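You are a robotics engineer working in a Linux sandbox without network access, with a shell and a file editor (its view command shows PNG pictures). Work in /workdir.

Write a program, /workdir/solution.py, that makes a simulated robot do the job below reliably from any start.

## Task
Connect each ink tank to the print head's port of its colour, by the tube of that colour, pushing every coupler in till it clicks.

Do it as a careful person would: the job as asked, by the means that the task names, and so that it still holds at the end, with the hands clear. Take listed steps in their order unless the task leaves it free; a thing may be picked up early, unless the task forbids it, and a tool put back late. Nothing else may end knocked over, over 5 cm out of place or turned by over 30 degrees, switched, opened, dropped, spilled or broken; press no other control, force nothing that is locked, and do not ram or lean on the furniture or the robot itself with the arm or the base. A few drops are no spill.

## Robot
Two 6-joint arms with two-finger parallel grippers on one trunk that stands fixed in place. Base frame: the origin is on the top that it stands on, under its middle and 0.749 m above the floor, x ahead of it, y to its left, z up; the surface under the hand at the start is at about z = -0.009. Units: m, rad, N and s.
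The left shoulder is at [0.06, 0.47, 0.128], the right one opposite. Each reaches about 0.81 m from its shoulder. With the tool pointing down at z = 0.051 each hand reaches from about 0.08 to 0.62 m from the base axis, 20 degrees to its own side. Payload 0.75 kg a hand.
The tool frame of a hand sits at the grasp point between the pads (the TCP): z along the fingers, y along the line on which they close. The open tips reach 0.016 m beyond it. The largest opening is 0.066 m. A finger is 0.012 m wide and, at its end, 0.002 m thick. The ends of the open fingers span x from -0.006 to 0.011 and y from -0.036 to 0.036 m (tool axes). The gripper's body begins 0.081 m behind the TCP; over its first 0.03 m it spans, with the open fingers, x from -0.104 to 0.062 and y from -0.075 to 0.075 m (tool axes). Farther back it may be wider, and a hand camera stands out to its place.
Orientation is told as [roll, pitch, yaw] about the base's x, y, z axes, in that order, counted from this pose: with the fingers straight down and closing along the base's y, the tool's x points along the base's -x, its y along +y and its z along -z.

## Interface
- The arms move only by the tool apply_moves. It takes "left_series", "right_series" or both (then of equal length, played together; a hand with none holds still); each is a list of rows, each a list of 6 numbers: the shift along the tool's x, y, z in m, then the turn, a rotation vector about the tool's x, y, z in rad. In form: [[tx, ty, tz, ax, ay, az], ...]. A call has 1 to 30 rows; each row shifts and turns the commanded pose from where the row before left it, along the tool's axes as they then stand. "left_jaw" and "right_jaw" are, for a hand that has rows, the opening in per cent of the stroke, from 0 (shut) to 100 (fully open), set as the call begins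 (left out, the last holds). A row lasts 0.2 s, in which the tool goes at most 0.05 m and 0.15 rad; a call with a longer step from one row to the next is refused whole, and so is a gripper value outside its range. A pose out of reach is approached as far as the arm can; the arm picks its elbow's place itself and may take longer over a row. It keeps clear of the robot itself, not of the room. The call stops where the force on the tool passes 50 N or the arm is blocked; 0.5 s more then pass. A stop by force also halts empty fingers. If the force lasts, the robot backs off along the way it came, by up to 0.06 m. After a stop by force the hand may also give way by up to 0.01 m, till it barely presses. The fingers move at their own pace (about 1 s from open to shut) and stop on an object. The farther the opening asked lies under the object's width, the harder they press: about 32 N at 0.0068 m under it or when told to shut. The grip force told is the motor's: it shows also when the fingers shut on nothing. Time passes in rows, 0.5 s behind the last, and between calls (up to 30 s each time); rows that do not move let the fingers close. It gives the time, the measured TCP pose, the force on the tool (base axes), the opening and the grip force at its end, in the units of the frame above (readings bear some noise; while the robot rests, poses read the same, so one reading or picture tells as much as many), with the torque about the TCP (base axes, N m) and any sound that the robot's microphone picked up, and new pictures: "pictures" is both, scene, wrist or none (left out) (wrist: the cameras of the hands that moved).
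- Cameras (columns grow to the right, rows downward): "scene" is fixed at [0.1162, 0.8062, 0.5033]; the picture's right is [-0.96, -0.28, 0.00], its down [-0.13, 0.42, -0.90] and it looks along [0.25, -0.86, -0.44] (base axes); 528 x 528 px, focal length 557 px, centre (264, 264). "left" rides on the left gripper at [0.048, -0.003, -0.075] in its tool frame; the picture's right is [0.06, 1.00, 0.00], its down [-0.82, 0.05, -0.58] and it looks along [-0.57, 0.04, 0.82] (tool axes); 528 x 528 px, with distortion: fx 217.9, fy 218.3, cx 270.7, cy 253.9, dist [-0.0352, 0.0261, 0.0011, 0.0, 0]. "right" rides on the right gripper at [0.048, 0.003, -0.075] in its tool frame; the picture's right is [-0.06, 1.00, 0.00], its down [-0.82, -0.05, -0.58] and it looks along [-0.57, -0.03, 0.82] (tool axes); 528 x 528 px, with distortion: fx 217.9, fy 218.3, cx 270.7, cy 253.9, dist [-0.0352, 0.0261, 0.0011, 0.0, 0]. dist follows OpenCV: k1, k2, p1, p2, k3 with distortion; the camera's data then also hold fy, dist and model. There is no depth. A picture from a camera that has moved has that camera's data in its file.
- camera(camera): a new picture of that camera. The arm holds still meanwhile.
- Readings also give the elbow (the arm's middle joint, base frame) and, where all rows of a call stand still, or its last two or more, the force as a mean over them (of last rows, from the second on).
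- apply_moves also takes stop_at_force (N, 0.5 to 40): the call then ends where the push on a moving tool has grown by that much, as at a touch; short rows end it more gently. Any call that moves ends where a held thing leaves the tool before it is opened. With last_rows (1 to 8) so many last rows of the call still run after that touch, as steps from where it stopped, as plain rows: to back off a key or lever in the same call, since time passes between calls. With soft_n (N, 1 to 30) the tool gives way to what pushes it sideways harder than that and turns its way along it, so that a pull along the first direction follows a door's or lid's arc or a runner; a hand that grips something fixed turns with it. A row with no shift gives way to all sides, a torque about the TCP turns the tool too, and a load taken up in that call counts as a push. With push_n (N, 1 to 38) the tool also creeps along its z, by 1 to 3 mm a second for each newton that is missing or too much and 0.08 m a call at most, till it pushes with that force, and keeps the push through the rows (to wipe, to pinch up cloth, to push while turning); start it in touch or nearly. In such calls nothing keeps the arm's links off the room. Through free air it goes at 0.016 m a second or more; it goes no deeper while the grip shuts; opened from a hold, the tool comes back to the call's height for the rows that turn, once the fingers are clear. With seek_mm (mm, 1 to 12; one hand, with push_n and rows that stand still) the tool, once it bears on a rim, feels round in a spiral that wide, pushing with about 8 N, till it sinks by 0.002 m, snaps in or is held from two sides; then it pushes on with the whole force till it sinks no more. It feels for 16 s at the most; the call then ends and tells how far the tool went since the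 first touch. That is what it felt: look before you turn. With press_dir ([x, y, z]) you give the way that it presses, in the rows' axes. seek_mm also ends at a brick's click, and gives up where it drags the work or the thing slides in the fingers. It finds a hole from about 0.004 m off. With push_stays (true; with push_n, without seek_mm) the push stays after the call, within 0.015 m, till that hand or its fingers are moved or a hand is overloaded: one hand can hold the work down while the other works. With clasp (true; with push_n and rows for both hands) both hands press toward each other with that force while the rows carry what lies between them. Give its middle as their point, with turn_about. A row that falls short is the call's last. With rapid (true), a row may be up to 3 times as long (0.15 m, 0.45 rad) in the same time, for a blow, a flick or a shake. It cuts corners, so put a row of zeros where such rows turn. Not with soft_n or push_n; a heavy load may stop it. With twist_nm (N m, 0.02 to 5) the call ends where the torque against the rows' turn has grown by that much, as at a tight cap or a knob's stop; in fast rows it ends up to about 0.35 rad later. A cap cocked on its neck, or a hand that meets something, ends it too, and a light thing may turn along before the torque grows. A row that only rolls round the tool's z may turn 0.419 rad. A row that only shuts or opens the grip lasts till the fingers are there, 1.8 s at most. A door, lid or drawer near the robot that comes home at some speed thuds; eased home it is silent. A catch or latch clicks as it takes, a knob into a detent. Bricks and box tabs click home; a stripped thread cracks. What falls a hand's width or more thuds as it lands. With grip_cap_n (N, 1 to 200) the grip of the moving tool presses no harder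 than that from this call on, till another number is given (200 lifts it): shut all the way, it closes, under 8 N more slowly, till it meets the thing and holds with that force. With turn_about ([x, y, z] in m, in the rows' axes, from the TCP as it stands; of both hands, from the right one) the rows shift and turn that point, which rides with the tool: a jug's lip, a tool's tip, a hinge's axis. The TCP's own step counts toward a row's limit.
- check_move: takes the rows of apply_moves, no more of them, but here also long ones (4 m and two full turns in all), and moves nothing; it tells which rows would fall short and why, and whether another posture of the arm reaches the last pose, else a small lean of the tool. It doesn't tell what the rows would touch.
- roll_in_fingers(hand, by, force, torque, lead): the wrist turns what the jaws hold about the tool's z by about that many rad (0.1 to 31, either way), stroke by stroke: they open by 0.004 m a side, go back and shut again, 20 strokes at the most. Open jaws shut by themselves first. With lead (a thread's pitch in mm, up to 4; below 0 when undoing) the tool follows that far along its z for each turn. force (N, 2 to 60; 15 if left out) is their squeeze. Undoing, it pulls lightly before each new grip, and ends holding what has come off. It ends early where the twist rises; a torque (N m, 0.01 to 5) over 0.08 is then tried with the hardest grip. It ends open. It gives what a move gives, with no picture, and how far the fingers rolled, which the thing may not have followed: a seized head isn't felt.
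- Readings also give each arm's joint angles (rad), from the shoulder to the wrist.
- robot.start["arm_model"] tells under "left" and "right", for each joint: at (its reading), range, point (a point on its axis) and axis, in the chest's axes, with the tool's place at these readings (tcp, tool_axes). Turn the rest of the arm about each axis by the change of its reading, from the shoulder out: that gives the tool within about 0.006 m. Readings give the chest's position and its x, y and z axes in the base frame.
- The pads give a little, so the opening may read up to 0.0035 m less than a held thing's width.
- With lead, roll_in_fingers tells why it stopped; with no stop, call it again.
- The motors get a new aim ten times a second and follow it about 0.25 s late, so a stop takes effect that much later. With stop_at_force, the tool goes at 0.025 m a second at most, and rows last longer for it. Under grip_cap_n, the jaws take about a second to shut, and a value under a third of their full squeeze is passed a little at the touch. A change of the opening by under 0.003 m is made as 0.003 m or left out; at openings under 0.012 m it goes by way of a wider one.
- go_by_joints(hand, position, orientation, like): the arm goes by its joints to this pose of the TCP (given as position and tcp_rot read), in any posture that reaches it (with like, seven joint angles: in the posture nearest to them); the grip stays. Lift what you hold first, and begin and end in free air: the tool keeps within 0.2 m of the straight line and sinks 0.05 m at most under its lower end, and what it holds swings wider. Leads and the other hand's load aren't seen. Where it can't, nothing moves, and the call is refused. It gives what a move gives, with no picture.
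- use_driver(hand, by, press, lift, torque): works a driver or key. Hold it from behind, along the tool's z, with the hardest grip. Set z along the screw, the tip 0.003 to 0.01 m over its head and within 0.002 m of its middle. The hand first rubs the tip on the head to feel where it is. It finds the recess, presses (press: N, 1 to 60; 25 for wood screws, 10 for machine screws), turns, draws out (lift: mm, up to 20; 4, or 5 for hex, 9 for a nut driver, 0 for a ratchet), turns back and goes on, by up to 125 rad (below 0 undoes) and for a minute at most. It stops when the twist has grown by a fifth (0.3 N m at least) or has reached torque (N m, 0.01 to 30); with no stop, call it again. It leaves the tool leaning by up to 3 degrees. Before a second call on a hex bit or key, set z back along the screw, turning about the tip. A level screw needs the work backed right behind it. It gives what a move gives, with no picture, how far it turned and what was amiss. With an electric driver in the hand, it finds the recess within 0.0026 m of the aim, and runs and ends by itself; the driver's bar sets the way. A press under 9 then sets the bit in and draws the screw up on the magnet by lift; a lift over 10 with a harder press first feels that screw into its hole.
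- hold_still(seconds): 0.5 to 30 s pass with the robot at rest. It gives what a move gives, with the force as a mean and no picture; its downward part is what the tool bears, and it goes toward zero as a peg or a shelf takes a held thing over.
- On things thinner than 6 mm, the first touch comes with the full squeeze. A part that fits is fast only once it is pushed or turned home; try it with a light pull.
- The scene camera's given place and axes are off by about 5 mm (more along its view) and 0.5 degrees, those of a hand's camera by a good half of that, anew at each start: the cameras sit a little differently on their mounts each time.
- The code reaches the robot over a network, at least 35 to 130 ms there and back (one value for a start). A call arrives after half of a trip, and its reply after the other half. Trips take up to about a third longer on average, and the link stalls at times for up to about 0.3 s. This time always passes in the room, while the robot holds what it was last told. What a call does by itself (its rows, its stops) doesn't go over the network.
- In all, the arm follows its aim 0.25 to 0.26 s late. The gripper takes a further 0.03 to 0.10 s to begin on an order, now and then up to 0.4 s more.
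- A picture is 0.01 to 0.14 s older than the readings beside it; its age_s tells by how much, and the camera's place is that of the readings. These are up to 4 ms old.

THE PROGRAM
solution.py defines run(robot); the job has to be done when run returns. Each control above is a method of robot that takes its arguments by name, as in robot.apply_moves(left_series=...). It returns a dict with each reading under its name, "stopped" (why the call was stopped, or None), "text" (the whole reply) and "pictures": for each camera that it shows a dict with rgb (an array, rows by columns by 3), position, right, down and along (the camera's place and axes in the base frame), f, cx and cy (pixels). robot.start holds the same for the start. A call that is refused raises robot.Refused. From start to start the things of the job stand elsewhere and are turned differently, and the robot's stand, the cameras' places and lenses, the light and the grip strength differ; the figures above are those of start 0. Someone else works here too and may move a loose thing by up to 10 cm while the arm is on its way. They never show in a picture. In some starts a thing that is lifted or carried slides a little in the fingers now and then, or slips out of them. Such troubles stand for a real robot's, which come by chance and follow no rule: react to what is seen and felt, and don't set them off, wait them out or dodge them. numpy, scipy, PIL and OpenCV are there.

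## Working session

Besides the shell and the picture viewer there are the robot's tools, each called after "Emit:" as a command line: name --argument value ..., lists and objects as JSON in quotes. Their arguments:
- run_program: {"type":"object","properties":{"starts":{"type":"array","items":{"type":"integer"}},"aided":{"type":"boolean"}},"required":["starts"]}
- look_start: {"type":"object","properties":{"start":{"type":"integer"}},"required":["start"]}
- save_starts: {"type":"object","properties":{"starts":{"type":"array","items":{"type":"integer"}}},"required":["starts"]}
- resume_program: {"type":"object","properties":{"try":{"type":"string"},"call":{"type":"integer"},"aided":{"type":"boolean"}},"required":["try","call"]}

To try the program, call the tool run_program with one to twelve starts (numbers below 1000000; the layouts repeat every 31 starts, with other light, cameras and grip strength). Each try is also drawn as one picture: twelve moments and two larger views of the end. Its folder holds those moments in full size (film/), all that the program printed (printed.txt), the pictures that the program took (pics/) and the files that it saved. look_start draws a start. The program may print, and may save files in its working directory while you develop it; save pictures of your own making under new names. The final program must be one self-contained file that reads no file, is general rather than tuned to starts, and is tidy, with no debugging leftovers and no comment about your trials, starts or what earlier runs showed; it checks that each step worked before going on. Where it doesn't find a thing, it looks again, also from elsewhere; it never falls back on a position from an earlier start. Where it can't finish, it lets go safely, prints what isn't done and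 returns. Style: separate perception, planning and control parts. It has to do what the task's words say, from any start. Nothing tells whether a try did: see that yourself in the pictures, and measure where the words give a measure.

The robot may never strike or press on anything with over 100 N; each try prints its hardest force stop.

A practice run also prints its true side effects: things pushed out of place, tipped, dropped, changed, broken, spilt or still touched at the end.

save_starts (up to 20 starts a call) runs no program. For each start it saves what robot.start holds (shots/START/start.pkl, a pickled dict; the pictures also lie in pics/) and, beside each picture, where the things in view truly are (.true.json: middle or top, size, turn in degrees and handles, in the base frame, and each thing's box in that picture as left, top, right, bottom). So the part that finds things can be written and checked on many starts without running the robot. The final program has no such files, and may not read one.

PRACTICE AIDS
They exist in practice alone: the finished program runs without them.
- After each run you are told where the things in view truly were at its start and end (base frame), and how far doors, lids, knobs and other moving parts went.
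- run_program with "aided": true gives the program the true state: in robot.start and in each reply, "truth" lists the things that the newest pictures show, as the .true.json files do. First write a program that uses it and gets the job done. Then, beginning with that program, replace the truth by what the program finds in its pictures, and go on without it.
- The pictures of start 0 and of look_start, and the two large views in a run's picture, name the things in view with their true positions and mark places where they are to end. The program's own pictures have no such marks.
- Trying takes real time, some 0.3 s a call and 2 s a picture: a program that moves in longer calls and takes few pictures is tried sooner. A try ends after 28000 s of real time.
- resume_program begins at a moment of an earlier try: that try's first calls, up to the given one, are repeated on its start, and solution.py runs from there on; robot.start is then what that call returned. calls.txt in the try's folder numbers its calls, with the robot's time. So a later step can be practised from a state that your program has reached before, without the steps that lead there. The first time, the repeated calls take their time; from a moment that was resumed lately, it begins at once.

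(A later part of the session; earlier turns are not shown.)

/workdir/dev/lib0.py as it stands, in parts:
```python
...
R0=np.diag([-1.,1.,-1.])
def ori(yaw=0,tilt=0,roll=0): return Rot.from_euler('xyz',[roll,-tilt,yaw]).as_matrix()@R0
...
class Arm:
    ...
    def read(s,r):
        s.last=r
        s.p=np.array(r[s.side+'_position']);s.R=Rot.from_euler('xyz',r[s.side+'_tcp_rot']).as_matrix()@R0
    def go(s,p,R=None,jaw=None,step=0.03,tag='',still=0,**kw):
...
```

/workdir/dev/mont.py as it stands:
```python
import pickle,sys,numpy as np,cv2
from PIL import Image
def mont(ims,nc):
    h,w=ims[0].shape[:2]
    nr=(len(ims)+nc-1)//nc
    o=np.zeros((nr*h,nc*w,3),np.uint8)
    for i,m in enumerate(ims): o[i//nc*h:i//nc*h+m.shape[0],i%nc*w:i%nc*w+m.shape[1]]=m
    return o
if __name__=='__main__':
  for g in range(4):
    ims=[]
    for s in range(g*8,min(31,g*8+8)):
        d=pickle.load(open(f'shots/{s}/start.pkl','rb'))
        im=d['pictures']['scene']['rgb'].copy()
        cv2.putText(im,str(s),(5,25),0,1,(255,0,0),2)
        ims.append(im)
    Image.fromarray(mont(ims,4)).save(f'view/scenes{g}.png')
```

```bash
cd /workdir; ls runs runs/003_start0 runs/003_start0/*/; tail -n +2 runs/003_start0/printed.txt | cut -c1-220 | head -70; head -5 runs/003_start0/calls.txt | cut -c1-300; cat > dev/m.py <<'E'
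import sys,numpy as np,cv2,os
from PIL import Image
sys.path.insert(0,'/workdir/dev')
from mont import mont
nc=int(sys.argv[1]);ims=[]
for f in sys.argv[2:]:
    im=np.array(Image.open(f).convert('RGB'))
    cv2.putText(im,os.path.basename(f)[:-4],(5,20),0,.6,(255,0,0),2);ims.append(im)
Image.fromarray(mont(ims,nc)).save('/workdir/view/m.png')
E
python dev/m.py 4 runs/003_start0/pics/*.png
```

```text
runs:
003_start0

runs/003_start0:
calls.txt
film
film.png
log.pkl
pics
printed.txt
solution.py

runs/003_start0/film/:
00_0s.png
01_3s.png
02_6s.png
03_12s.png
04_17s.png
05_23s.png
06_23s.png
07_28s.png
08_33s.png
09_38s.png
10_39s.png
11_39s.png

runs/003_start0/pics/:
000_left.json
000_left.png
000_right.json
000_right.png
000_scene.json
000_scene.png
001_left.json
001_left.png
002_left.json
002_left.png
002_scene.json
002_scene.png
003_right.json
003_right.png
004_right.json
004_right.png
004_scene.json
004_scene.png
046_left.json
046_left.png
046_scene.json
046_scene.png
047_left.json
047_left.png
047_scene.json
047_scene.png
 left t 2.0 cmd [0.3  0.22 0.12] err [0.9 0.4 6.2] rot [-0.99  0.14  0.63] F [0.7, 0.0, 3.2] gap 0.0659 None 1.6s
t: 2.0
left_position: [0.3009, 0.2204, 0.1262]
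left_tcp_rot: [-0.02, -0.521, 0.021]
left_wrist_force: [0.7, 0.0, 3.2]
left_moment: [0.14, 0.06, 0.06]
left_finger_gap: 0.0659
left_gripper_force: 0.0
left_joint angles: [1.052, -0.141, 0.0, 2.175, -0.574, 0.908, 1.381]
left_elbow: [0.068, 0.455, 0.4331]
right_position: [0.2877, -0.0393, 0.2683]
right_tcp_rot: [-0.012, 0.007, 0.0]
right_wrist_force: [-4.3, -8.8, -7.2]
right_moment: [0.13, -0.09, -0.02]
right_finger_gap: 0.0659
right_gripper_force: 0.0
right_joint angles: [1.084, 0.595, 0.0, 0.545, 0.002, 2.018, 1.084]
right_elbow: [0.162, -0.2781, 0.3431]
left joints allow a turn about the tool's z of: [4.363, -1.571]
chest position: [0.0, 0.0, 0.128]
chest axes: [[1.0, 0.0, 0.0], [0.0, 1.0, 0.0], [0.0, 0.0, 1.0]] dict_keys(['stopped', 'text', 't', 'left_position', 'left_tcp_rot', 'left_wrist_force', 'left_moment', 'left_finger_gap', 'left_gripper_force', 'left_joint 
 left t 3.3 cmd [0.38 0.22 0.05] err [-3.7  2.7  1.3] rot [-0.1   0.09  0.34] F [-3.7, 4.0, 0.8] gap 0.0659 None 1.4s
 right t 4.9 cmd [ 0.3  -0.06  0.12] err [ 0.2  1.1 -6.6] rot [-0.9   0.78 -0.39] F [3.1, 8.3, -1.2] gap 0.0659 None 1.3s
 right t 6.3 cmd [ 0.36 -0.06  0.05] err [-3.1  0.3  6.4] rot [ 0.79 -0.03 -0.34] F [-2.3, -3.2, 1.1] gap 0.0157 None 1.4s
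small left t 7.1 cmd [0.381 0.22  0.05 ] err [-3.7  2.2  0.2] rot [-0.1   0.09  0.23] F [-4.8, 3.7, 1.1] gap 0.0659 None 0.4s
small left t 7.8 cmd [0.382 0.22  0.05 ] err [-2.6  1.2  1.3] rot [-0.05  0.03  0.14] F [-4.3, 3.9, 1.0] gap 0.0659 None 0.4s
small left t 8.6 cmd [0.383 0.22  0.05 ] err [-2.7  1.6  1. ] rot [ 0.   -0.08  0.17] F [-4.9, 4.9, 0.9] gap 0.0659 None 0.4s
small left t 9.4 cmd [0.384 0.22  0.05 ] err [-2.9  1.1  1. ] rot [ 0.   -0.08  0.11] F [-5.4, 4.2, 0.1] gap 0.0659 None 0.4s
small left t 10.1 cmd [0.385 0.22  0.05 ] err [-2.2  1.5  1.2] rot [ 0.1  -0.02  0.29] F [-4.8, 5.1, 0.5] gap 0.0659 None 0.4s
small left t 10.9 cmd [0.386 0.22  0.05 ] err [-2.6  1.8  0.8] rot [ 0.1  -0.02  0.29] F [-4.7, 4.6, 1.4] gap 0.0659 None 0.4s
small left t 11.7 cmd [0.385 0.22  0.05 ] err [-1.7  1.7  0.8] rot [ 0.   -0.02  0.11] F [-4.4, 4.0, -0.2] gap 0.0659 None 0.4s
small left t 12.5 cmd [0.384 0.22  0.05 ] err [-0.7  1.8  0.8] rot [ 0.   -0.02  0.11] F [-4.1, 4.1, 0.6] gap 0.0659 None 0.5s
small left t 13.2 cmd [0.383 0.22  0.05 ] err [0.3 1.8 0.8] rot [ 0.   -0.02  0.23] F [-1.2, 2.3, -0.3] gap 0.0659 None 0.4s
small left t 14.0 cmd [0.382 0.22  0.05 ] err [0.8 1.2 1. ] rot [-0.1  -0.02  0.34] F [-0.6, 0.2, 0.1] gap 0.0659 None 0.4s
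small left t 14.8 cmd [0.381 0.22  0.05 ] err [1.3 0.7 0.6] rot [-0.2  -0.02  0.29] F [1.1, 0.1, 0.3] gap 0.0659 None 0.4s
small left t 15.6 cmd [0.38 0.22 0.05] err [ 1.6 -0.5  0.9] rot [-0.25 -0.02  0.37] F [2.8, -2.4, 0.5] gap 0.0659 None 0.4s
small left t 16.4 cmd [0.38  0.221 0.05 ] err [ 0.9 -0.6  0.2] rot [-0.2  -0.02  0.29] F [4.0, -2.4, 1.0] gap 0.0659 None 0.4s
small left t 17.2 cmd [0.38  0.222 0.05 ] err [ 0.8 -1.7  0.2] rot [-0.2  -0.02  0.29] F [2.5, -2.3, 0.0] gap 0.0659 None 0.4s
small left t 18.0 cmd [0.38  0.223 0.05 ] err [ 0.5 -2.1 -0.6] rot [-0.1   0.09  0.23] F [2.7, -4.1, 0.5] gap 0.0659 None 0.5s
small left t 18.8 cmd [0.38  0.224 0.05 ] err [-0.2 -1.6 -2.2] rot [0.1  0.21 0.34] F [3.4, -5.2, 0.5] gap 0.0659 None 0.4s
small left t 19.5 cmd [0.38  0.225 0.05 ] err [-0.2 -1.6 -3.1] rot [0.2  0.32 0.34] F [4.0, -4.8, -0.3] gap 0.0659 None 0.4s
small left t 20.3 cmd [0.38  0.226 0.05 ] err [-0.4 -1.7 -3.5] rot [0.25 0.32 0.37] F [3.5, -4.8, -0.5] gap 0.0659 None 0.4s
small left t 21.1 cmd [0.38  0.225 0.05 ] err [ 0.1  0.  -3.7] rot [0.35 0.38 0.2 ] F [1.0, -2.8, -0.4] gap 0.0659 None 0.4s
small left t 21.9 cmd [0.38  0.224 0.05 ] err [ 0.2  1.  -3.7] rot [0.35 0.32 0.2 ] F [1.3, -1.5, -0.6] gap 0.0659 None 0.4s
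small left t 22.6 cmd [0.38  0.223 0.05 ] err [ 0.   1.8 -3.6] rot [0.25 0.32 0.31] F [0.6, 1.2, -0.6] gap 0.0659 None 0.4s
small left t 23.4 cmd [0.38  0.222 0.05 ] err [-0.2  2.5 -3.6] rot [0.25 0.32 0.31] F [-0.3, 1.7, -1.4] gap 0.0659 None 0.6s
small left t 24.2 cmd [0.38  0.221 0.05 ] err [-1.2  2.4 -3.5] rot [0.2  0.32 0.23] F [-3.0, 4.0, -1.9] gap 0.0659 None 0.4s
small left t 24.9 cmd [0.38 0.22 0.05] err [-1.1  3.1 -3.3] rot [0.2  0.32 0.23] F [-2.3, 4.0, -1.7] gap 0.0659 None 0.4s
small left t 25.7 cmd [0.38  0.22  0.051] err [-0.9  2.9 -3.7] rot [0.2  0.32 0.23] F [-2.7, 3.9, -1.4] gap 0.0659 None 0.4s
small left t 26.5 cmd [0.38  0.22  0.052] err [-1.3  2.8 -4.8] rot [0.25 0.32 0.26] F [-1.2, 2.8, -2.5] gap 0.0659 None 0.4s
small left t 27.2 cmd [0.38  0.22  0.053] err [-1.5  3.  -5.7] rot [0.45 0.49 0.37] F [-2.5, 3.0, -2.6] gap 0.0659 None 0.5s
small left t 28.0 cmd [0.38  0.22  0.054] err [-1.9  3.5 -6.9] rot [0.55 0.61 0.31] F [-1.0, 2.2, -3.3] gap 0.0659 None 0.4s
small left t 28.8 cmd [0.38  0.22  0.055] err [-2.3  4.  -7.7] rot [0.7  0.66 0.4 ] F [-0.6, 1.9, -3.5] gap 0.0659 None 0.6s
small left t 29.5 cmd [0.38  0.22  0.056] err [-2.6  4.  -8.4] rot [0.9  0.89 0.28] F [-0.3, 1.5, -4.5] gap 0.0659 None 0.4s
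small left t 30.3 cmd [0.38  0.22  0.055] err [-2.6  4.  -7.4] rot [0.9  0.89 0.28] F [0.0, 1.0, -2.6] gap 0.0659 None 0.4s
small left t 31.1 cmd [0.38  0.22  0.054] err [-2.4  4.  -6.2] rot [0.9  0.78 0.28] F [-1.4, 0.3, -2.0] gap 0.0659 None 0.4s
small left t 31.9 cmd [0.38  0.22  0.053] err [-1.9  3.5 -5.1] rot [0.8  0.72 0.34] F [-1.0, 1.2, -1.5] gap 0.0659 None 0.4s
small left t 32.6 cmd [0.38  0.22  0.052] err [-1.7  3.2 -3.9] rot [0.7  0.61 0.28] F [-1.7, 1.9, -0.4] gap 0.0659 None 0.4s
small left t 33.4 cmd [0.38  0.22  0.051] err [-1.1  2.4 -2.8] rot [0.35 0.38 0.37] F [-1.0, 1.0, -0.5] gap 0.0659 None 0.4s
small left t 34.4 cmd [0.38 0.22 0.05] err [-0.9  2.1 -1.6] rot [0.35 0.32 0.37] F [-2.2, 2.8, 0.4] gap 0.0659 None 0.7s
 left t 38.4 cmd [0.365 0.295 0.08 ] err [-1.9 -0.1  1.3] rot [-0.2  -0.18 -0.56] F [-5.7, 4.5, -0.8] gap 0.04 None 2.8s
 left t 39.4 cmd [0.365 0.295 0.03 ] err [ 0.3 -2.6  7. ] rot [-0.63 -0.51  0.  ] F [2.1, -1.2, 2.7] gap 0.04 None 1.2s
{'stopped': None, 'text': 'every row is in reach', 'every row is in reach': '', 'truth': [{'name': 'magenta ink tube', 'centre': [0.116, 0.096, -0.006], 'corners': [[0.092, -0.12, -0.001], [0.092, -0.12, -0.001], [0.22, 
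1 2.0 s apply_moves
2 3.3 s apply_moves
3 4.9 s apply_moves
4 6.3 s apply_moves
5 7.1 s apply_moves
```

View /workdir/view/m.png

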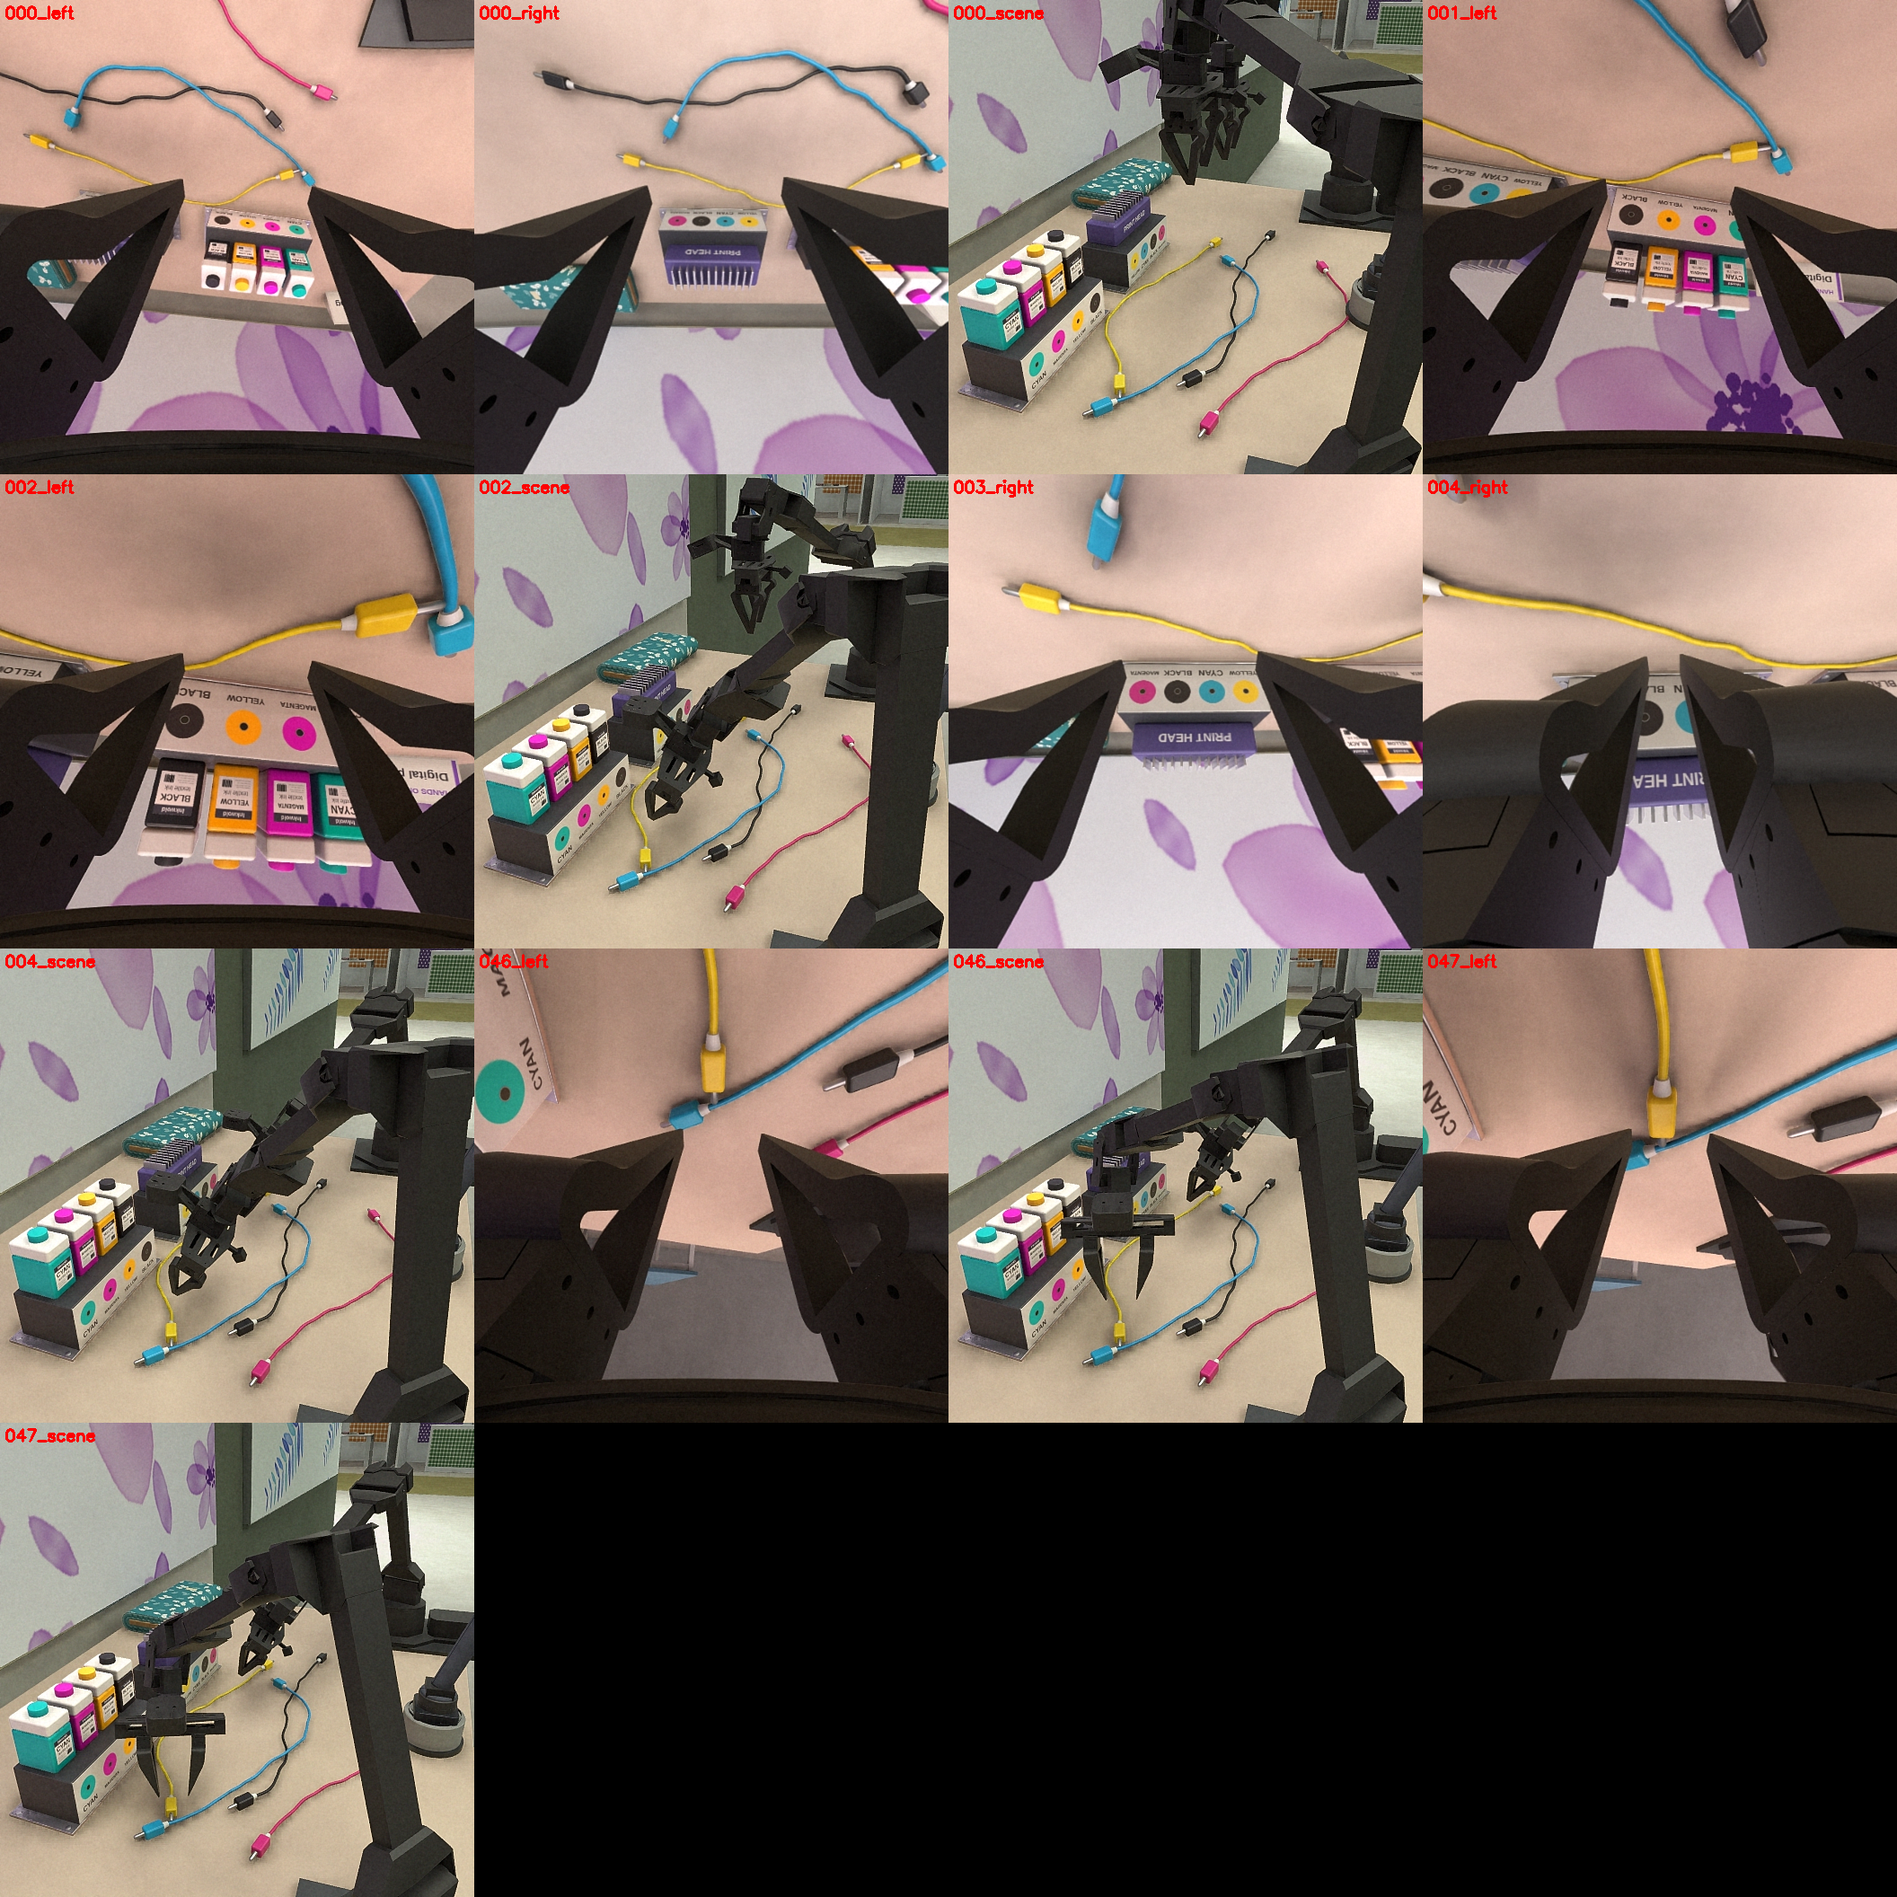

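```bash
cd /workdir; cat > dev/kin.py <<'E'
class Kin:
    J=[0,1,3,4,5,6]
    def __init__(s,start,side):
        m=start['arm_model'][side];c=np.array(start['chest position'])
        s.q0=np.array(m['at'])[s.J];s.lim=np.array(m['range'])[s.J]
        s.pt=np.array(m['point'])[s.J]+c;a=np.array(m['axis'])[s.J];s.ax=a/np.linalg.norm(a,axis=1)[:,None]
        s.p0=np.array(m['tcp'])+c;s.R0=Rot.from_matrix(np.array(m['tool_axes']).T).as_matrix()
    def fk(s,q):
        R=np.eye(3);t=np.zeros(3);P=[];A=[]
        Rs=Rot.from_rotvec(s.ax*(q-s.q0)[:,None]).as_matrix()
        for i in range(6):
            P.append(R@s.pt[i]+t);A.append(R@s.ax[i])
            t=t+R@(s.pt[i]-Rs[i]@s.pt[i]);R=R@Rs[i]
        p=R@s.p0+t;A=np.array(A);P=np.array(P);s.P=P;s.A=A
        return p,R@s.R0,np.vstack([np.cross(A,p-P).T,A.T])
    def ik(s,p,R,q):
        q=q.copy()
        for i in range(60):
            p1,R1,J=s.fk(q);e=np.r_[p-p1,Rot.from_matrix(R@R1.T).as_rotvec()]
            if np.abs(e).max()<1e-6:break
            d=np.linalg.solve(J.T@J+1e-6*np.eye(6),J.T@e);q+=d*min(1,0.3/np.abs(d).max())
        return q
E
cat > dev/m2.py <<'E'
def run(robot):
    d=np.radians;rng=np.random.default_rng(1);out=[]
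    arms={s:Arm(robot,s) for s in ('left','right')}
    arms['right'].go([0.3,-0.42,0.25],ori(0,0))
    for side,sg in (('left',1),('right',-1)):
        A=arms[side];K=Kin(robot.start,side);n=0
        while n<32:
            yaw=sg*d(rng.uniform(-40,140));tilt=d(rng.uniform(-25,25))
            p=np.array([rng.uniform(.2,.36),sg*rng.uniform(-0.02,.33),rng.uniform(.1,.22)])
            q=K.ik(p,ori(yaw,tilt),np.array(A.last[side+'_joint angles'])[K.J])
            if (q<K.lim[:,0]+.1).any() or (q>K.lim[:,1]-.1).any():continue
            n+=1
            r=A.go(p,ori(yaw,tilt),pictures='wrist',still=2)
            out.append((side,A.cp,A.cR,r))
            r=A.go(p+rng.normal(size=3)*.01,Rot.from_rotvec(rng.normal(size=3)*.03).as_matrix()@A.cR)
            out.append((side,A.cp,A.cR,r))
        A.go([0.3,sg*0.45,0.25],ori(0,0))
    pickle.dump((robot.start,out),open('log.pkl','wb'))
E
cat dev/lib0.py dev/kin.py dev/m2.py > solution.py
```

```text
(no output)
```

Emit:
run_program --starts '[0,9,1]' --aided true

```text
start 0: the program ran to its end; ended at 240 s after 131 calls; force stops 0; side effects: none; picture: runs/004_start0/film.png
truly, at the start (base frame, m): magenta ink tube middle [0.116, 0.096, -0.006]; magenta coupler middle [0.226, 0.328, -0.001], turned -125.0 degrees; magenta coupler middle [0.103, -0.14, -0.001], turned 148.0 degrees; black ink tube middle [0.247, 0.001, -0.006]; black coupler middle [0.271, 0.253, -0.001], turned -66.0 degrees; black coupler middle [0.223, -0.259, -0.001], turned 65.0 degrees; cyan ink tube middle [0.26, 0.114, -0.004]; cyan coupler middle [0.374, 0.341, -0.001], turned 8.0 degrees; cyan coupler middle [0.294, -0.111, -0.001], turned -38.0 degrees; yellow ink tube middle [0.407, 0.057, -0.006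]; yellow coupler middle [0.365, 0.295, -0.001], turned 36.0 degrees; yellow coupler middle [0.336, -0.188, -0.001], turned 81.0 degrees
truly, at the end (base frame, m): magenta ink tube middle [0.116, 0.096, -0.006]; magenta coupler middle [0.226, 0.328, -0.001], turned -125.0 degrees; magenta coupler middle [0.103, -0.14, -0.001], turned 148.0 degrees; black ink tube middle [0.247, 0.001, -0.006]; black coupler middle [0.271, 0.253, -0.001], turned -66.0 degrees; black coupler middle [0.223, -0.259, -0.001], turned 65.0 degrees; cyan ink tube middle [0.26, 0.114, -0.004]; cyan coupler middle [0.374, 0.341, -0.001], turned 8.0 degrees; cyan coupler middle [0.294, -0.111, -0.001], turned -38.0 degrees; yellow ink tube middle [0.407, 0.057, -0.006]; yellow coupler middle [0.365, 0.295, -0.001], turned 36.0 degrees; yellow coupler middle [0.336, -0.188, -0.001], turned 81.0 degrees; leaf print fabric bolt middle [0.657, -0.436, 0.018], turned -7.0 degrees
9 None 3.0s
 right t 208.1 cmd [ 0.3268 -0.2414  0.1075] err [0.7356 0.3758 4.2995] rot [ 0.95 -0.12 -0.44] F [1.9, 1.0, 1.8] gap 0.0659 None 0.4s
 right t 211.4 cmd [ 0.287  -0.1911  0.1768] err [-0.9378 -2.4624  2.7871] rot [ 0.93 -0.22 -0.46] F [-3.6, -3.9, -1.6] gap 0.0659 None 2.2s
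 right t 212.2 cmd [ 0.2987 -0.1919  0.1552] err [-0.5557  0.9526  7.463 ] rot [ 1.17 -0.69  0.42] F [0.4, 0.3, 2.7] gap 0.0659 None 0.5s
 right t 214.2 cmd [ 0.3043 -0.3111  0.1965] err [ 1.4982  1.1955 -3.7169] rot [ 0.74  0.59 -0.22] F [5.5, 3.2, 0.7] gap 0.0659 None 1.4s
 right t 215.0 cmd [ 0.3107 -0.3205  0.2019] err [-3.2362 -0.2999 -0.3565] rot [ 1.5  -0.31 -0.17] F [-4.9, -0.3, -2.4] gap 0.0659 None 0.5s
 right t 218.2 cmd [ 0.339  -0.0968  0.1382] err [-1.2512  0.4064  4.0512] rot [ 0.91 -0.03 -0.44] F [-8.0, -9.7, -2.7] gap 0.0659 None 2.1s
 right t 219.1 cmd [ 0.3335 -0.1031  0.1028] err [0.7382 1.3001 7.1393] rot [ 1.15 -0.32 -0.2 ] F [1.7, 1.5, 2.0] gap 0.0659 None 0.5s
 right t 221.5 cmd [ 0.3394 -0.2839  0.1553] err [ 0.1078  0.2341 -5.2986] rot [0.35 1.11 0.  ] F [6.2, 4.2, 2.1] gap 0.0659 None 1.8s
 right t 222.3 cmd [ 0.3562 -0.2683  0.158 ] err [-3.0262 -3.9727  1.3621] rot [ 0.87 -0.2  -0.05] F [-5.0, -3.7, -2.1] gap 0.0659 None 0.4s
 right t 224.8 cmd [ 0.3129 -0.0448  0.1992] err [-1.4038 -5.0564  4.7922] rot [ 0.51  0.04 -0.35] F [-3.6, -8.3, -3.4] gap 0.0659 None 1.8s
 right t 225.6 cmd [ 0.309  -0.0344  0.1913] err [-0.1207 -3.8903  5.3089] rot [ 0.76 -0.19 -0.04] F [-3.7, -7.9, -3.5] gap 0.0659 None 0.4s
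 right t 228.8 cmd [ 0.2931 -0.0051  0.1746] err [-0.7106 -0.823   6.2995] rot [ 0.4  -0.56  0.31] F [-4.7, -11.3, -4.4] gap 0.0659 None 2.1s
 right t 229.6 cmd [ 0.2929 -0.0023  0.1688] err [-0.1576  0.2332  6.0838] rot [ 0.85 -0.2  -0.3 ] F [-6.2, -11.7, -4.3] gap 0.0659 None 0.4s
 right t 231.5 cmd [ 0.2642 -0.1376  0.2109] err [-1.2592  1.6756 -6.6157] rot [-0.48  0.5   0.36] F [3.1, 7.8, 1.7] gap 0.0659 None 1.5s
 right t 232.3 cmd [ 0.2761 -0.1344  0.2048] err [-3.0463 -3.5853  3.4095] rot [ 0.69 -0.22  0.14] F [-3.6, -6.5, -3.2] gap 0.0659 None 0.4s
 right t 235.5 cmd [0.3448 0.0117 0.1012] err [-0.164  -2.389   4.6346] rot [ 0.13  0.17 -0.37] F [-4.7, -10.1, -1.5] gap 0.0659 None 2.2s
 right t 236.2 cmd [0.3364 0.0033 0.1088] err [ 0.7189  2.2157 -9.0651] rot [-0.68  0.11  0.29] F [4.2, 9.1, 0.5] gap 0.0659 None 0.4s
 right t 240.0 cmd [ 0.3  -0.45  0.25] err [-0.9 -1.  -7.9] rot [ 1.09  0.8  -0.12] F [0.3, 0.1, -3.6] gap 0.0659 None 1.9s

start 9: the program ran to its end; ended at 238 s after 131 calls; force stops 0; side effects: none; picture: runs/004_start9/film.png
truly, at the start (base frame, m): magenta ink tube middle [0.357, 0.058, 0.002]; magenta coupler middle [0.295, 0.314, 0.006], turned 75.0 degrees; magenta coupler middle [0.436, -0.19, 0.006], turned -86.0 degrees; black ink tube middle [0.391, -0.144, 0.001]; black coupler middle [0.435, 0.098, 0.006], turned -32.0 degrees; black coupler middle [0.401, -0.391, 0.006], turned -149.0 degrees; cyan ink tube middle [0.306, -0.093, 0.001]; cyan coupler middle [0.314, 0.165, 0.006], turned -65.0 degrees; cyan coupler middle [0.274, -0.355, 0.006], turned 27.0 degrees; yellow ink tube middle [0.366, -0.01, 0.002]; yellow coupler middle [0.432, 0.244, 0.006], turned 40.0 degrees; yellow coupler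 middle [0.325, -0.271, 0.006], turned 92.0 degrees
truly, at the end (base frame, m): magenta ink tube middle [0.357, 0.058, 0.002]; magenta coupler middle [0.295, 0.314, 0.006], turned 75.0 degrees; magenta coupler middle [0.436, -0.19, 0.006], turned -86.0 degrees; black ink tube middle [0.391, -0.144, 0.001]; black coupler middle [0.435, 0.098, 0.006], turned -32.0 degrees; black coupler middle [0.401, -0.391, 0.006], turned -149.0 degrees; cyan ink tube middle [0.306, -0.093, 0.001]; cyan coupler middle [0.314, 0.165, 0.006], turned -65.0 degrees; cyan coupler middle [0.274, -0.355, 0.006], turned 27.0 degrees; yellow ink tube middle [0.366, -0.01, 0.002]; yellow coupler middle [0.432, 0.244, 0.006], turned 40.0 degrees; yellow coupler middle [0.325, -0.271, 0.006], turned 92.0 degrees; leaf print fabric bolt middle [0.682, -0.527, 0.022], turned -5.0 degrees
.1s
 right t 206.0 cmd [ 0.3268 -0.2414  0.1075] err [2.3356 0.4758 4.2995] rot [ 0.72  0.06 -0.16] F [3.4, 1.2, 2.9] gap 0.0659 None 0.4s
 right t 209.4 cmd [ 0.287  -0.1911  0.1768] err [-0.8378 -2.8624  1.6871] rot [ 0.42  0.16 -0.43] F [-5.0, -4.8, -2.3] gap 0.0659 None 2.2s
 right t 210.1 cmd [ 0.2987 -0.1919  0.1552] err [0.8443 0.7526 7.163 ] rot [ 0.89 -0.63  0.28] F [1.8, 0.7, 4.0] gap 0.0659 None 0.5s
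 right t 212.1 cmd [ 0.3043 -0.3111  0.1965] err [ 2.4982  1.2955 -3.6169] rot [ 0.27  0.44 -0.57] F [6.4, 3.8, 0.7] gap 0.0659 None 1.4s
 right t 212.8 cmd [ 0.3107 -0.3205  0.2019] err [-3.5362 -0.2999  0.0435] rot [ 0.95 -0.1  -0.28] F [-6.5, -2.5, -3.5] gap 0.0659 None 0.5s
 right t 216.0 cmd [ 0.339  -0.0968  0.1382] err [ 0.1488 -0.5936  3.2512] rot [ 0.28 -0.04 -0.73] F [-8.1, -10.4, -4.5] gap 0.0659 None 2.1s
 right t 217.1 cmd [ 0.3335 -0.1031  0.1028] err [ 2.1382 -0.2999  3.3393] rot [ 0.59 -0.13 -0.16] F [4.0, 4.8, 2.0] gap 0.0659 None 0.6s
 right t 219.4 cmd [ 0.3394 -0.2839  0.1553] err [ 1.8078  1.7341 -5.6986] rot [-0.27  0.95 -0.14] F [7.6, 4.3, 1.6] gap 0.0659 None 1.7s
 right t 220.2 cmd [ 0.3562 -0.2683  0.158 ] err [-2.1262 -2.2727  1.9621] rot [ 0.8  -0.15 -0.09] F [-7.0, -4.9, -2.2] gap 0.0659 None 0.4s
 right t 222.7 cmd [ 0.3129 -0.0448  0.1992] err [-1.8038 -4.6564  2.9922] rot [-0.08  0.3  -0.12] F [-4.6, -9.2, -3.3] gap 0.0659 None 1.8s
 right t 223.5 cmd [ 0.309  -0.0344  0.1913] err [-0.7207 -3.3903  3.1089] rot [ 0.32 -0.06  0.15] F [-3.8, -8.4, -4.0] gap 0.0659 None 0.4s
 right t 226.6 cmd [ 0.2931 -0.0051  0.1746] err [-0.6106 -0.223   3.1995] rot [-0.   -0.14  0.24] F [-1.9, -3.6, -0.7] gap 0.0659 None 2.1s
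 right t 227.4 cmd [ 0.2929 -0.0023  0.1688] err [ 0.2424 -0.5668  3.1838] rot [ 0.29  0.04 -0.36] F [-6.3, -14.4, -5.4] gap 0.0659 None 0.4s
 right t 229.3 cmd [ 0.2642 -0.1376  0.2109] err [-0.1592  2.5756 -7.0157] rot [-0.62  0.35  0.04] F [4.5, 10.1, 2.5] gap 0.0659 None 1.5s
 right t 230.1 cmd [ 0.2761 -0.1344  0.2048] err [-1.2463 -1.6853  1.7095] rot [ 0.15 -0.16  0.38] F [-3.8, -8.1, -3.6] gap 0.0659 None 0.4s
 right t 233.2 cmd [0.3448 0.0117 0.1012] err [-0.264  -1.689   2.2346] rot [-0.46  0.19 -0.47] F [-4.8, -9.7, -2.5] gap 0.0659 None 2.2s
 right t 234.0 cmd [0.3364 0.0033 0.1088] err [  0.7189   3.1157 -10.5651] rot [-1.05  0.18  0.17] F [4.4, 9.6, -0.4] gap 0.0659 None 0.5s
 right t 237.7 cmd [ 0.3  -0.45  0.25] err [-0.5  0.2 -8. ] rot [ 0.69  1.2  -0.12] F [0.5, -0.2, -5.2] gap 0.0659 None 2.1s

start 1: the program ran to its end; ended at 238 s after 131 calls; force stops 0; side effects: none; picture: runs/004_start1/film.png
truly, at the start (base frame, m): magenta ink tube middle [0.132, 0.095, 0.002]; magenta coupler middle [0.161, 0.355, 0.007], turned 85.0 degrees; magenta coupler middle [0.091, -0.166, 0.007], turned 92.0 degrees; black ink tube middle [0.23, 0.142, 0.002]; black coupler middle [0.231, 0.401, 0.007], turned 107.0 degrees; black coupler middle [0.196, -0.117, 0.007], turned -147.0 degrees; cyan ink tube middle [0.299, 0.081, 0.002]; cyan coupler middle [0.345, 0.328, 0.007], turned 82.0 degrees; cyan coupler middle [0.373, -0.155, 0.007], turned -55.0 degrees; yellow ink tube middle [0.412, -0.029, 0.002]; yellow coupler middle [0.361, 0.228, 0.007], turned -140.0 degrees; yellow coupler middle [0.425, -0.29, 0.007], turned 79.0 degrees
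truly, at the end (base frame, m): magenta ink tube middle [0.132, 0.095, 0.002]; magenta coupler middle [0.161, 0.355, 0.007], turned 85.0 degrees; black ink tube middle [0.23, 0.142, 0.002]; black coupler middle [0.231, 0.401, 0.007], turned 107.0 degrees; black coupler middle [0.196, -0.117, 0.007], turned -147.0 degrees; cyan ink tube middle [0.299, 0.081, 0.002]; cyan coupler middle [0.345, 0.328, 0.007], turned 82.0 degrees; cyan coupler middle [0.373, -0.155, 0.007], turned -55.0 degrees; yellow ink tube middle [0.412, -0.029, 0.002]; yellow coupler middle [0.361, 0.228, 0.007], turned -140.0 degrees; yellow coupler middle [0.425, -0.29, 0.007], turned 79.0 degrees; leaf print fabric bolt middle [0.655, -0.432, 0.023], turned -5.0 degrees
e 3.1s
 right t 206.3 cmd [ 0.3268 -0.2414  0.1075] err [ 0.8356 -0.1242  3.9995] rot [ 0.83  0.11 -0.41] F [1.7, 0.8, 2.5] gap 0.0661 None 0.5s
 right t 209.7 cmd [ 0.287  -0.1911  0.1768] err [-1.9378 -3.1624  3.0871] rot [ 1.13 -0.19 -0.76] F [-3.4, -5.2, -2.9] gap 0.0661 None 2.2s
 right t 210.4 cmd [ 0.2987 -0.1919  0.1552] err [-2.2557 -0.0474  7.763 ] rot [ 1.07 -0.4   0.23] F [-0.2, -0.1, 3.2] gap 0.0661 None 0.5s
 right t 212.4 cmd [ 0.3043 -0.3111  0.1965] err [ 2.3982 -0.4045 -2.4169] rot [ 0.57  0.64 -0.19] F [5.9, 4.4, 1.2] gap 0.0661 None 1.5s
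 right t 213.1 cmd [ 0.3107 -0.3205  0.2019] err [-4.3362  0.0001  1.3435] rot [ 1.21 -0.23 -0.23] F [-5.6, -1.7, -3.3] gap 0.0661 None 0.5s
 right t 216.3 cmd [ 0.339  -0.0968  0.1382] err [ 0.4488 -1.7936  2.8512] rot [ 0.7  -0.1  -0.75] F [-8.3, -10.1, -2.5] gap 0.0661 None 2.2s
 right t 217.2 cmd [ 0.3335 -0.1031  0.1028] err [3.3382 0.5001 7.0393] rot [ 1.24 -0.26 -0.36] F [2.2, 1.5, 3.0] gap 0.0661 None 0.5s
 right t 219.6 cmd [ 0.3394 -0.2839  0.1553] err [-1.3922 -0.1659 -9.5986] rot [ 0.19  1.09 -0.1 ] F [7.3, 4.8, 1.4] gap 0.0661 None 1.7s
 right t 220.4 cmd [ 0.3562 -0.2683  0.158 ] err [-3.6262 -5.9727 -0.8379] rot [ 0.8  -0.09 -0.2 ] F [-6.0, -4.5, -2.0] gap 0.0661 None 0.4s
 right t 222.9 cmd [ 0.3129 -0.0448  0.1992] err [-2.8038 -3.3564  6.4922] rot [ 0.26  0.1  -0.46] F [-3.8, -9.7, -3.4] gap 0.0661 None 1.8s
 right t 223.8 cmd [ 0.309  -0.0344  0.1913] err [-1.4207 -3.2903  5.0089] rot [ 0.68  0.15 -0.27] F [-4.6, -8.9, -4.2] gap 0.0661 None 0.5s
 right t 226.9 cmd [ 0.2931 -0.0051  0.1746] err [-0.7106 -0.023   6.0995] rot [ 0.24 -0.19  0.15] F [-6.0, -13.0, -5.1] gap 0.0661 None 2.1s
 right t 227.7 cmd [ 0.2929 -0.0023  0.1688] err [-0.0576 -1.2668  5.3838] rot [ 0.44  0.01 -0.52] F [-6.2, -13.0, -4.8] gap 0.0661 None 0.4s
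 right t 229.7 cmd [ 0.2642 -0.1376  0.2109] err [-0.3592  3.2756 -6.9157] rot [-0.3   0.72  0.2 ] F [5.2, 8.8, 1.9] gap 0.0661 None 1.5s
 right t 230.4 cmd [ 0.2761 -0.1344  0.2048] err [-4.0463 -1.9853  3.2095] rot [ 0.69 -0.22  0.08] F [-3.7, -7.0, -3.2] gap 0.0661 None 0.4s
 right t 233.6 cmd [0.3448 0.0117 0.1012] err [-1.064  -3.789   4.1346] rot [ 0.28  0.03 -0.72] F [-3.6, -6.4, -1.2] gap 0.0661 None 2.0s
 right t 234.4 cmd [0.3364 0.0033 0.1088] err [ 0.0189  2.3157 -7.7651] rot [-0.18  0.09  0.26] F [3.7, 8.2, 0.1] gap 0.0661 None 0.4s
 right t 238.2 cmd [ 0.3  -0.45  0.25] err [-1.   1.5 -6.1] rot [0.8  1.09 0.11] F [0.0, 0.9, -3.4] gap 0.0661 None 1.9s
```

```bash
cd /workdir; cat > dev/an1.py <<'E'
exec(open('dev/lib0.py').read());exec(open('dev/kin.py').read())
from scipy.optimize import least_squares
np.set_printoptions(precision=2,suppress=True,linewidth=200)
def proj(p,R,t,P):
    X=(P-t)@R
    K=np.array([[p['f'],0,p['cx']],[0,p.get('fy',p['f']),p['cy']],[0,0,1]])
    return cv2.projectPoints(X,np.zeros(3),np.zeros(3),K,np.array(p.get('dist',np.zeros(5)),float))[0][:,0]
for s in (0,9,1):
  st,out=pickle.load(open(f'runs/004_start{s}/log.pkl','rb'))
  for side in ('left','right'):
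    K=Kin(st,side);D=[];TA=[];V=[];fe=[]
    for sd,cp,cR,r in out:
        if sd!=side:continue
        q=np.array(r[side+'_joint angles'])[K.J]
        p=np.array(r[side+'_position']);R=Rot.from_euler('xyz',r[side+'_tcp_rot']).as_matrix()@R0
        p1,R1,J=K.fk(q);fe.append(np.r_[(p1-p)*1000,np.degrees(Rot.from_matrix(R1@R.T).as_rotvec())])
        qc=K.ik(cp,cR,q);qm=K.ik(p,R,q)
        D.append(qc-qm);TA.append(J.T@np.r_[r[side+'_wrist_force'],r[side+'_moment']])
        if side in r['pictures']:
            T=[t for t in r['truth'] if 'coupler' in t['name']]
            V.append((q,p,R,r['pictures'][side],r))
    D=np.array(D);TA=np.array(TA);fe=np.array(fe)
    print(s,side,'fk err',fe.mean(0),fe.std(0))
    print('  dq mrad p10',np.percentile(D,10,axis=0)*1000,'p90',np.percentile(D,90,axis=0)*1000)
    k=[np.polyfit(D[:,i],TA[:,i],1) for i in range(6)]
    print('  K',np.array(k)[:,0],'off',np.array(k)[:,1],'res',np.array([np.std(TA[:,i]-np.polyval(k[i],D[:,i])) for i in range(6)]))
print(V[0][4]['truth'][:2])
E
python dev/an1.py; ls runs/004_start0/pics | head -12
```

```text
0 left fk err [-0.03  0.05 -0.02  0.    0.01 -0.  ] [0.29 0.24 0.28 0.06 0.05 0.06]
  dq mrad p10 [  -4.36  -17.91 -115.21   -1.13   -3.19  -35.82] p90 [ 9.7  37.47  7.72 29.62 79.06  9.67]
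  K [-15.34  17.27 -15.93  -0.95   3.2   -0.32] off [ 0.09  0.32 -0.73  0.01 -0.18 -0.  ] res [0.37 0.7  2.18 0.19 1.43 0.02]
0 right fk err [ 0.    0.01 -0.02  0.01  0.01 -0.01] [0.26 0.22 0.29 0.05 0.06 0.06]
  dq mrad p10 [ -2.2  -13.89 -21.03 -17.21  -3.97  -5.19] p90 [ 9.94 21.21  3.97  0.51 10.92 12.88]
  K [  -6.33    5.44 -152.7    -3.61   46.2    -0.18] off [ 0.04  0.3  -0.81 -0.01 -0.12 -0.  ] res [0.35 0.69 1.31 0.16 1.28 0.03]
9 left fk err [-0.18  0.17  0.03  0.    0.01 -0.  ] [0.26 0.23 0.34 0.06 0.04 0.06]
  dq mrad p10 [  -2.78  -13.1  -105.96   -6.1     2.86  -35.26] p90 [16.61 40.39  2.44 25.85 75.75 11.82]
  K [-15.33  15.32 -20.02  -0.16   1.49  -0.17] off [ 0.13  0.34 -0.94  0.03 -0.08  0.01] res [0.33 0.75 2.26 0.19 1.54 0.03]
9 right fk err [-0.19  0.18  0.08  0.   -0.   -0.  ] [0.27 0.19 0.29 0.06 0.06 0.06]
  dq mrad p10 [ -2.81 -20.84 -16.19 -11.18  -7.58  -4.75] p90 [ 7.84 16.97  8.66  2.71  7.03  9.92]
  K [ -11.59    7.56 -153.95   -2.41  -11.09   -0.04] off [-0.01  0.38 -0.12 -0.04  0.15 -0.  ] res [0.34 0.86 1.64 0.15 1.47 0.03]
1 left fk err [-0.05 -0.04  0.16 -0.    0.   -0.01] [0.28 0.24 0.31 0.06 0.06 0.05]
  dq mrad p10 [  -4.89  -14.32 -102.48   -4.04   -1.06  -33.53] p90 [12.91 42.56  8.54 28.95 75.41 10.09]
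  K [ -5.11  12.55 -17.1   -1.47   4.85  -0.43] off [ 0.03  0.26 -0.95  0.02 -0.37  0.  ] res [0.34 0.7  1.98 0.16 1.32 0.03]
1 right fk err [ 0.1  -0.06  0.18  0.01 -0.01 -0.01] [0.26 0.22 0.35 0.06 0.06 0.06]
  dq mrad p10 [ -3.69 -17.28 -19.78 -17.09  -8.86  -6.84] p90 [11.55 21.82  8.1  -0.83 12.74 12.99]
  K [-11.36   3.22 -32.74  -7.56 -29.56  -0.37] off [ 0.04  0.34  0.17 -0.05  0.19  0.  ] res [0.32 0.7  2.01 0.17 1.37 0.02]
[{'name': 'magenta ink tube', 'centre': [0.132, 0.095, 0.002], 'corners': [[0.094, -0.144, 0.007], [0.094, -0.144, 0.007], [0.161, 0.333, 0.007], [0.161, 0.333, 0.007]], 'top_z': 0.007}, {'name': 'magenta coupler', 'centre': [0.161, 0.355, 0.007], 'size': [0.015, 0.015, 0.048], 'yaw': 85.0, 'tilt': 90, 'foot_top_z': [-0.001, 0.014]}]
000_left.json
000_left.png
000_right.json
000_right.png
000_scene.json
000_scene.png
002_left.json
002_left.png
005_left.json
005_left.png
007_left.json
007_left.png
```

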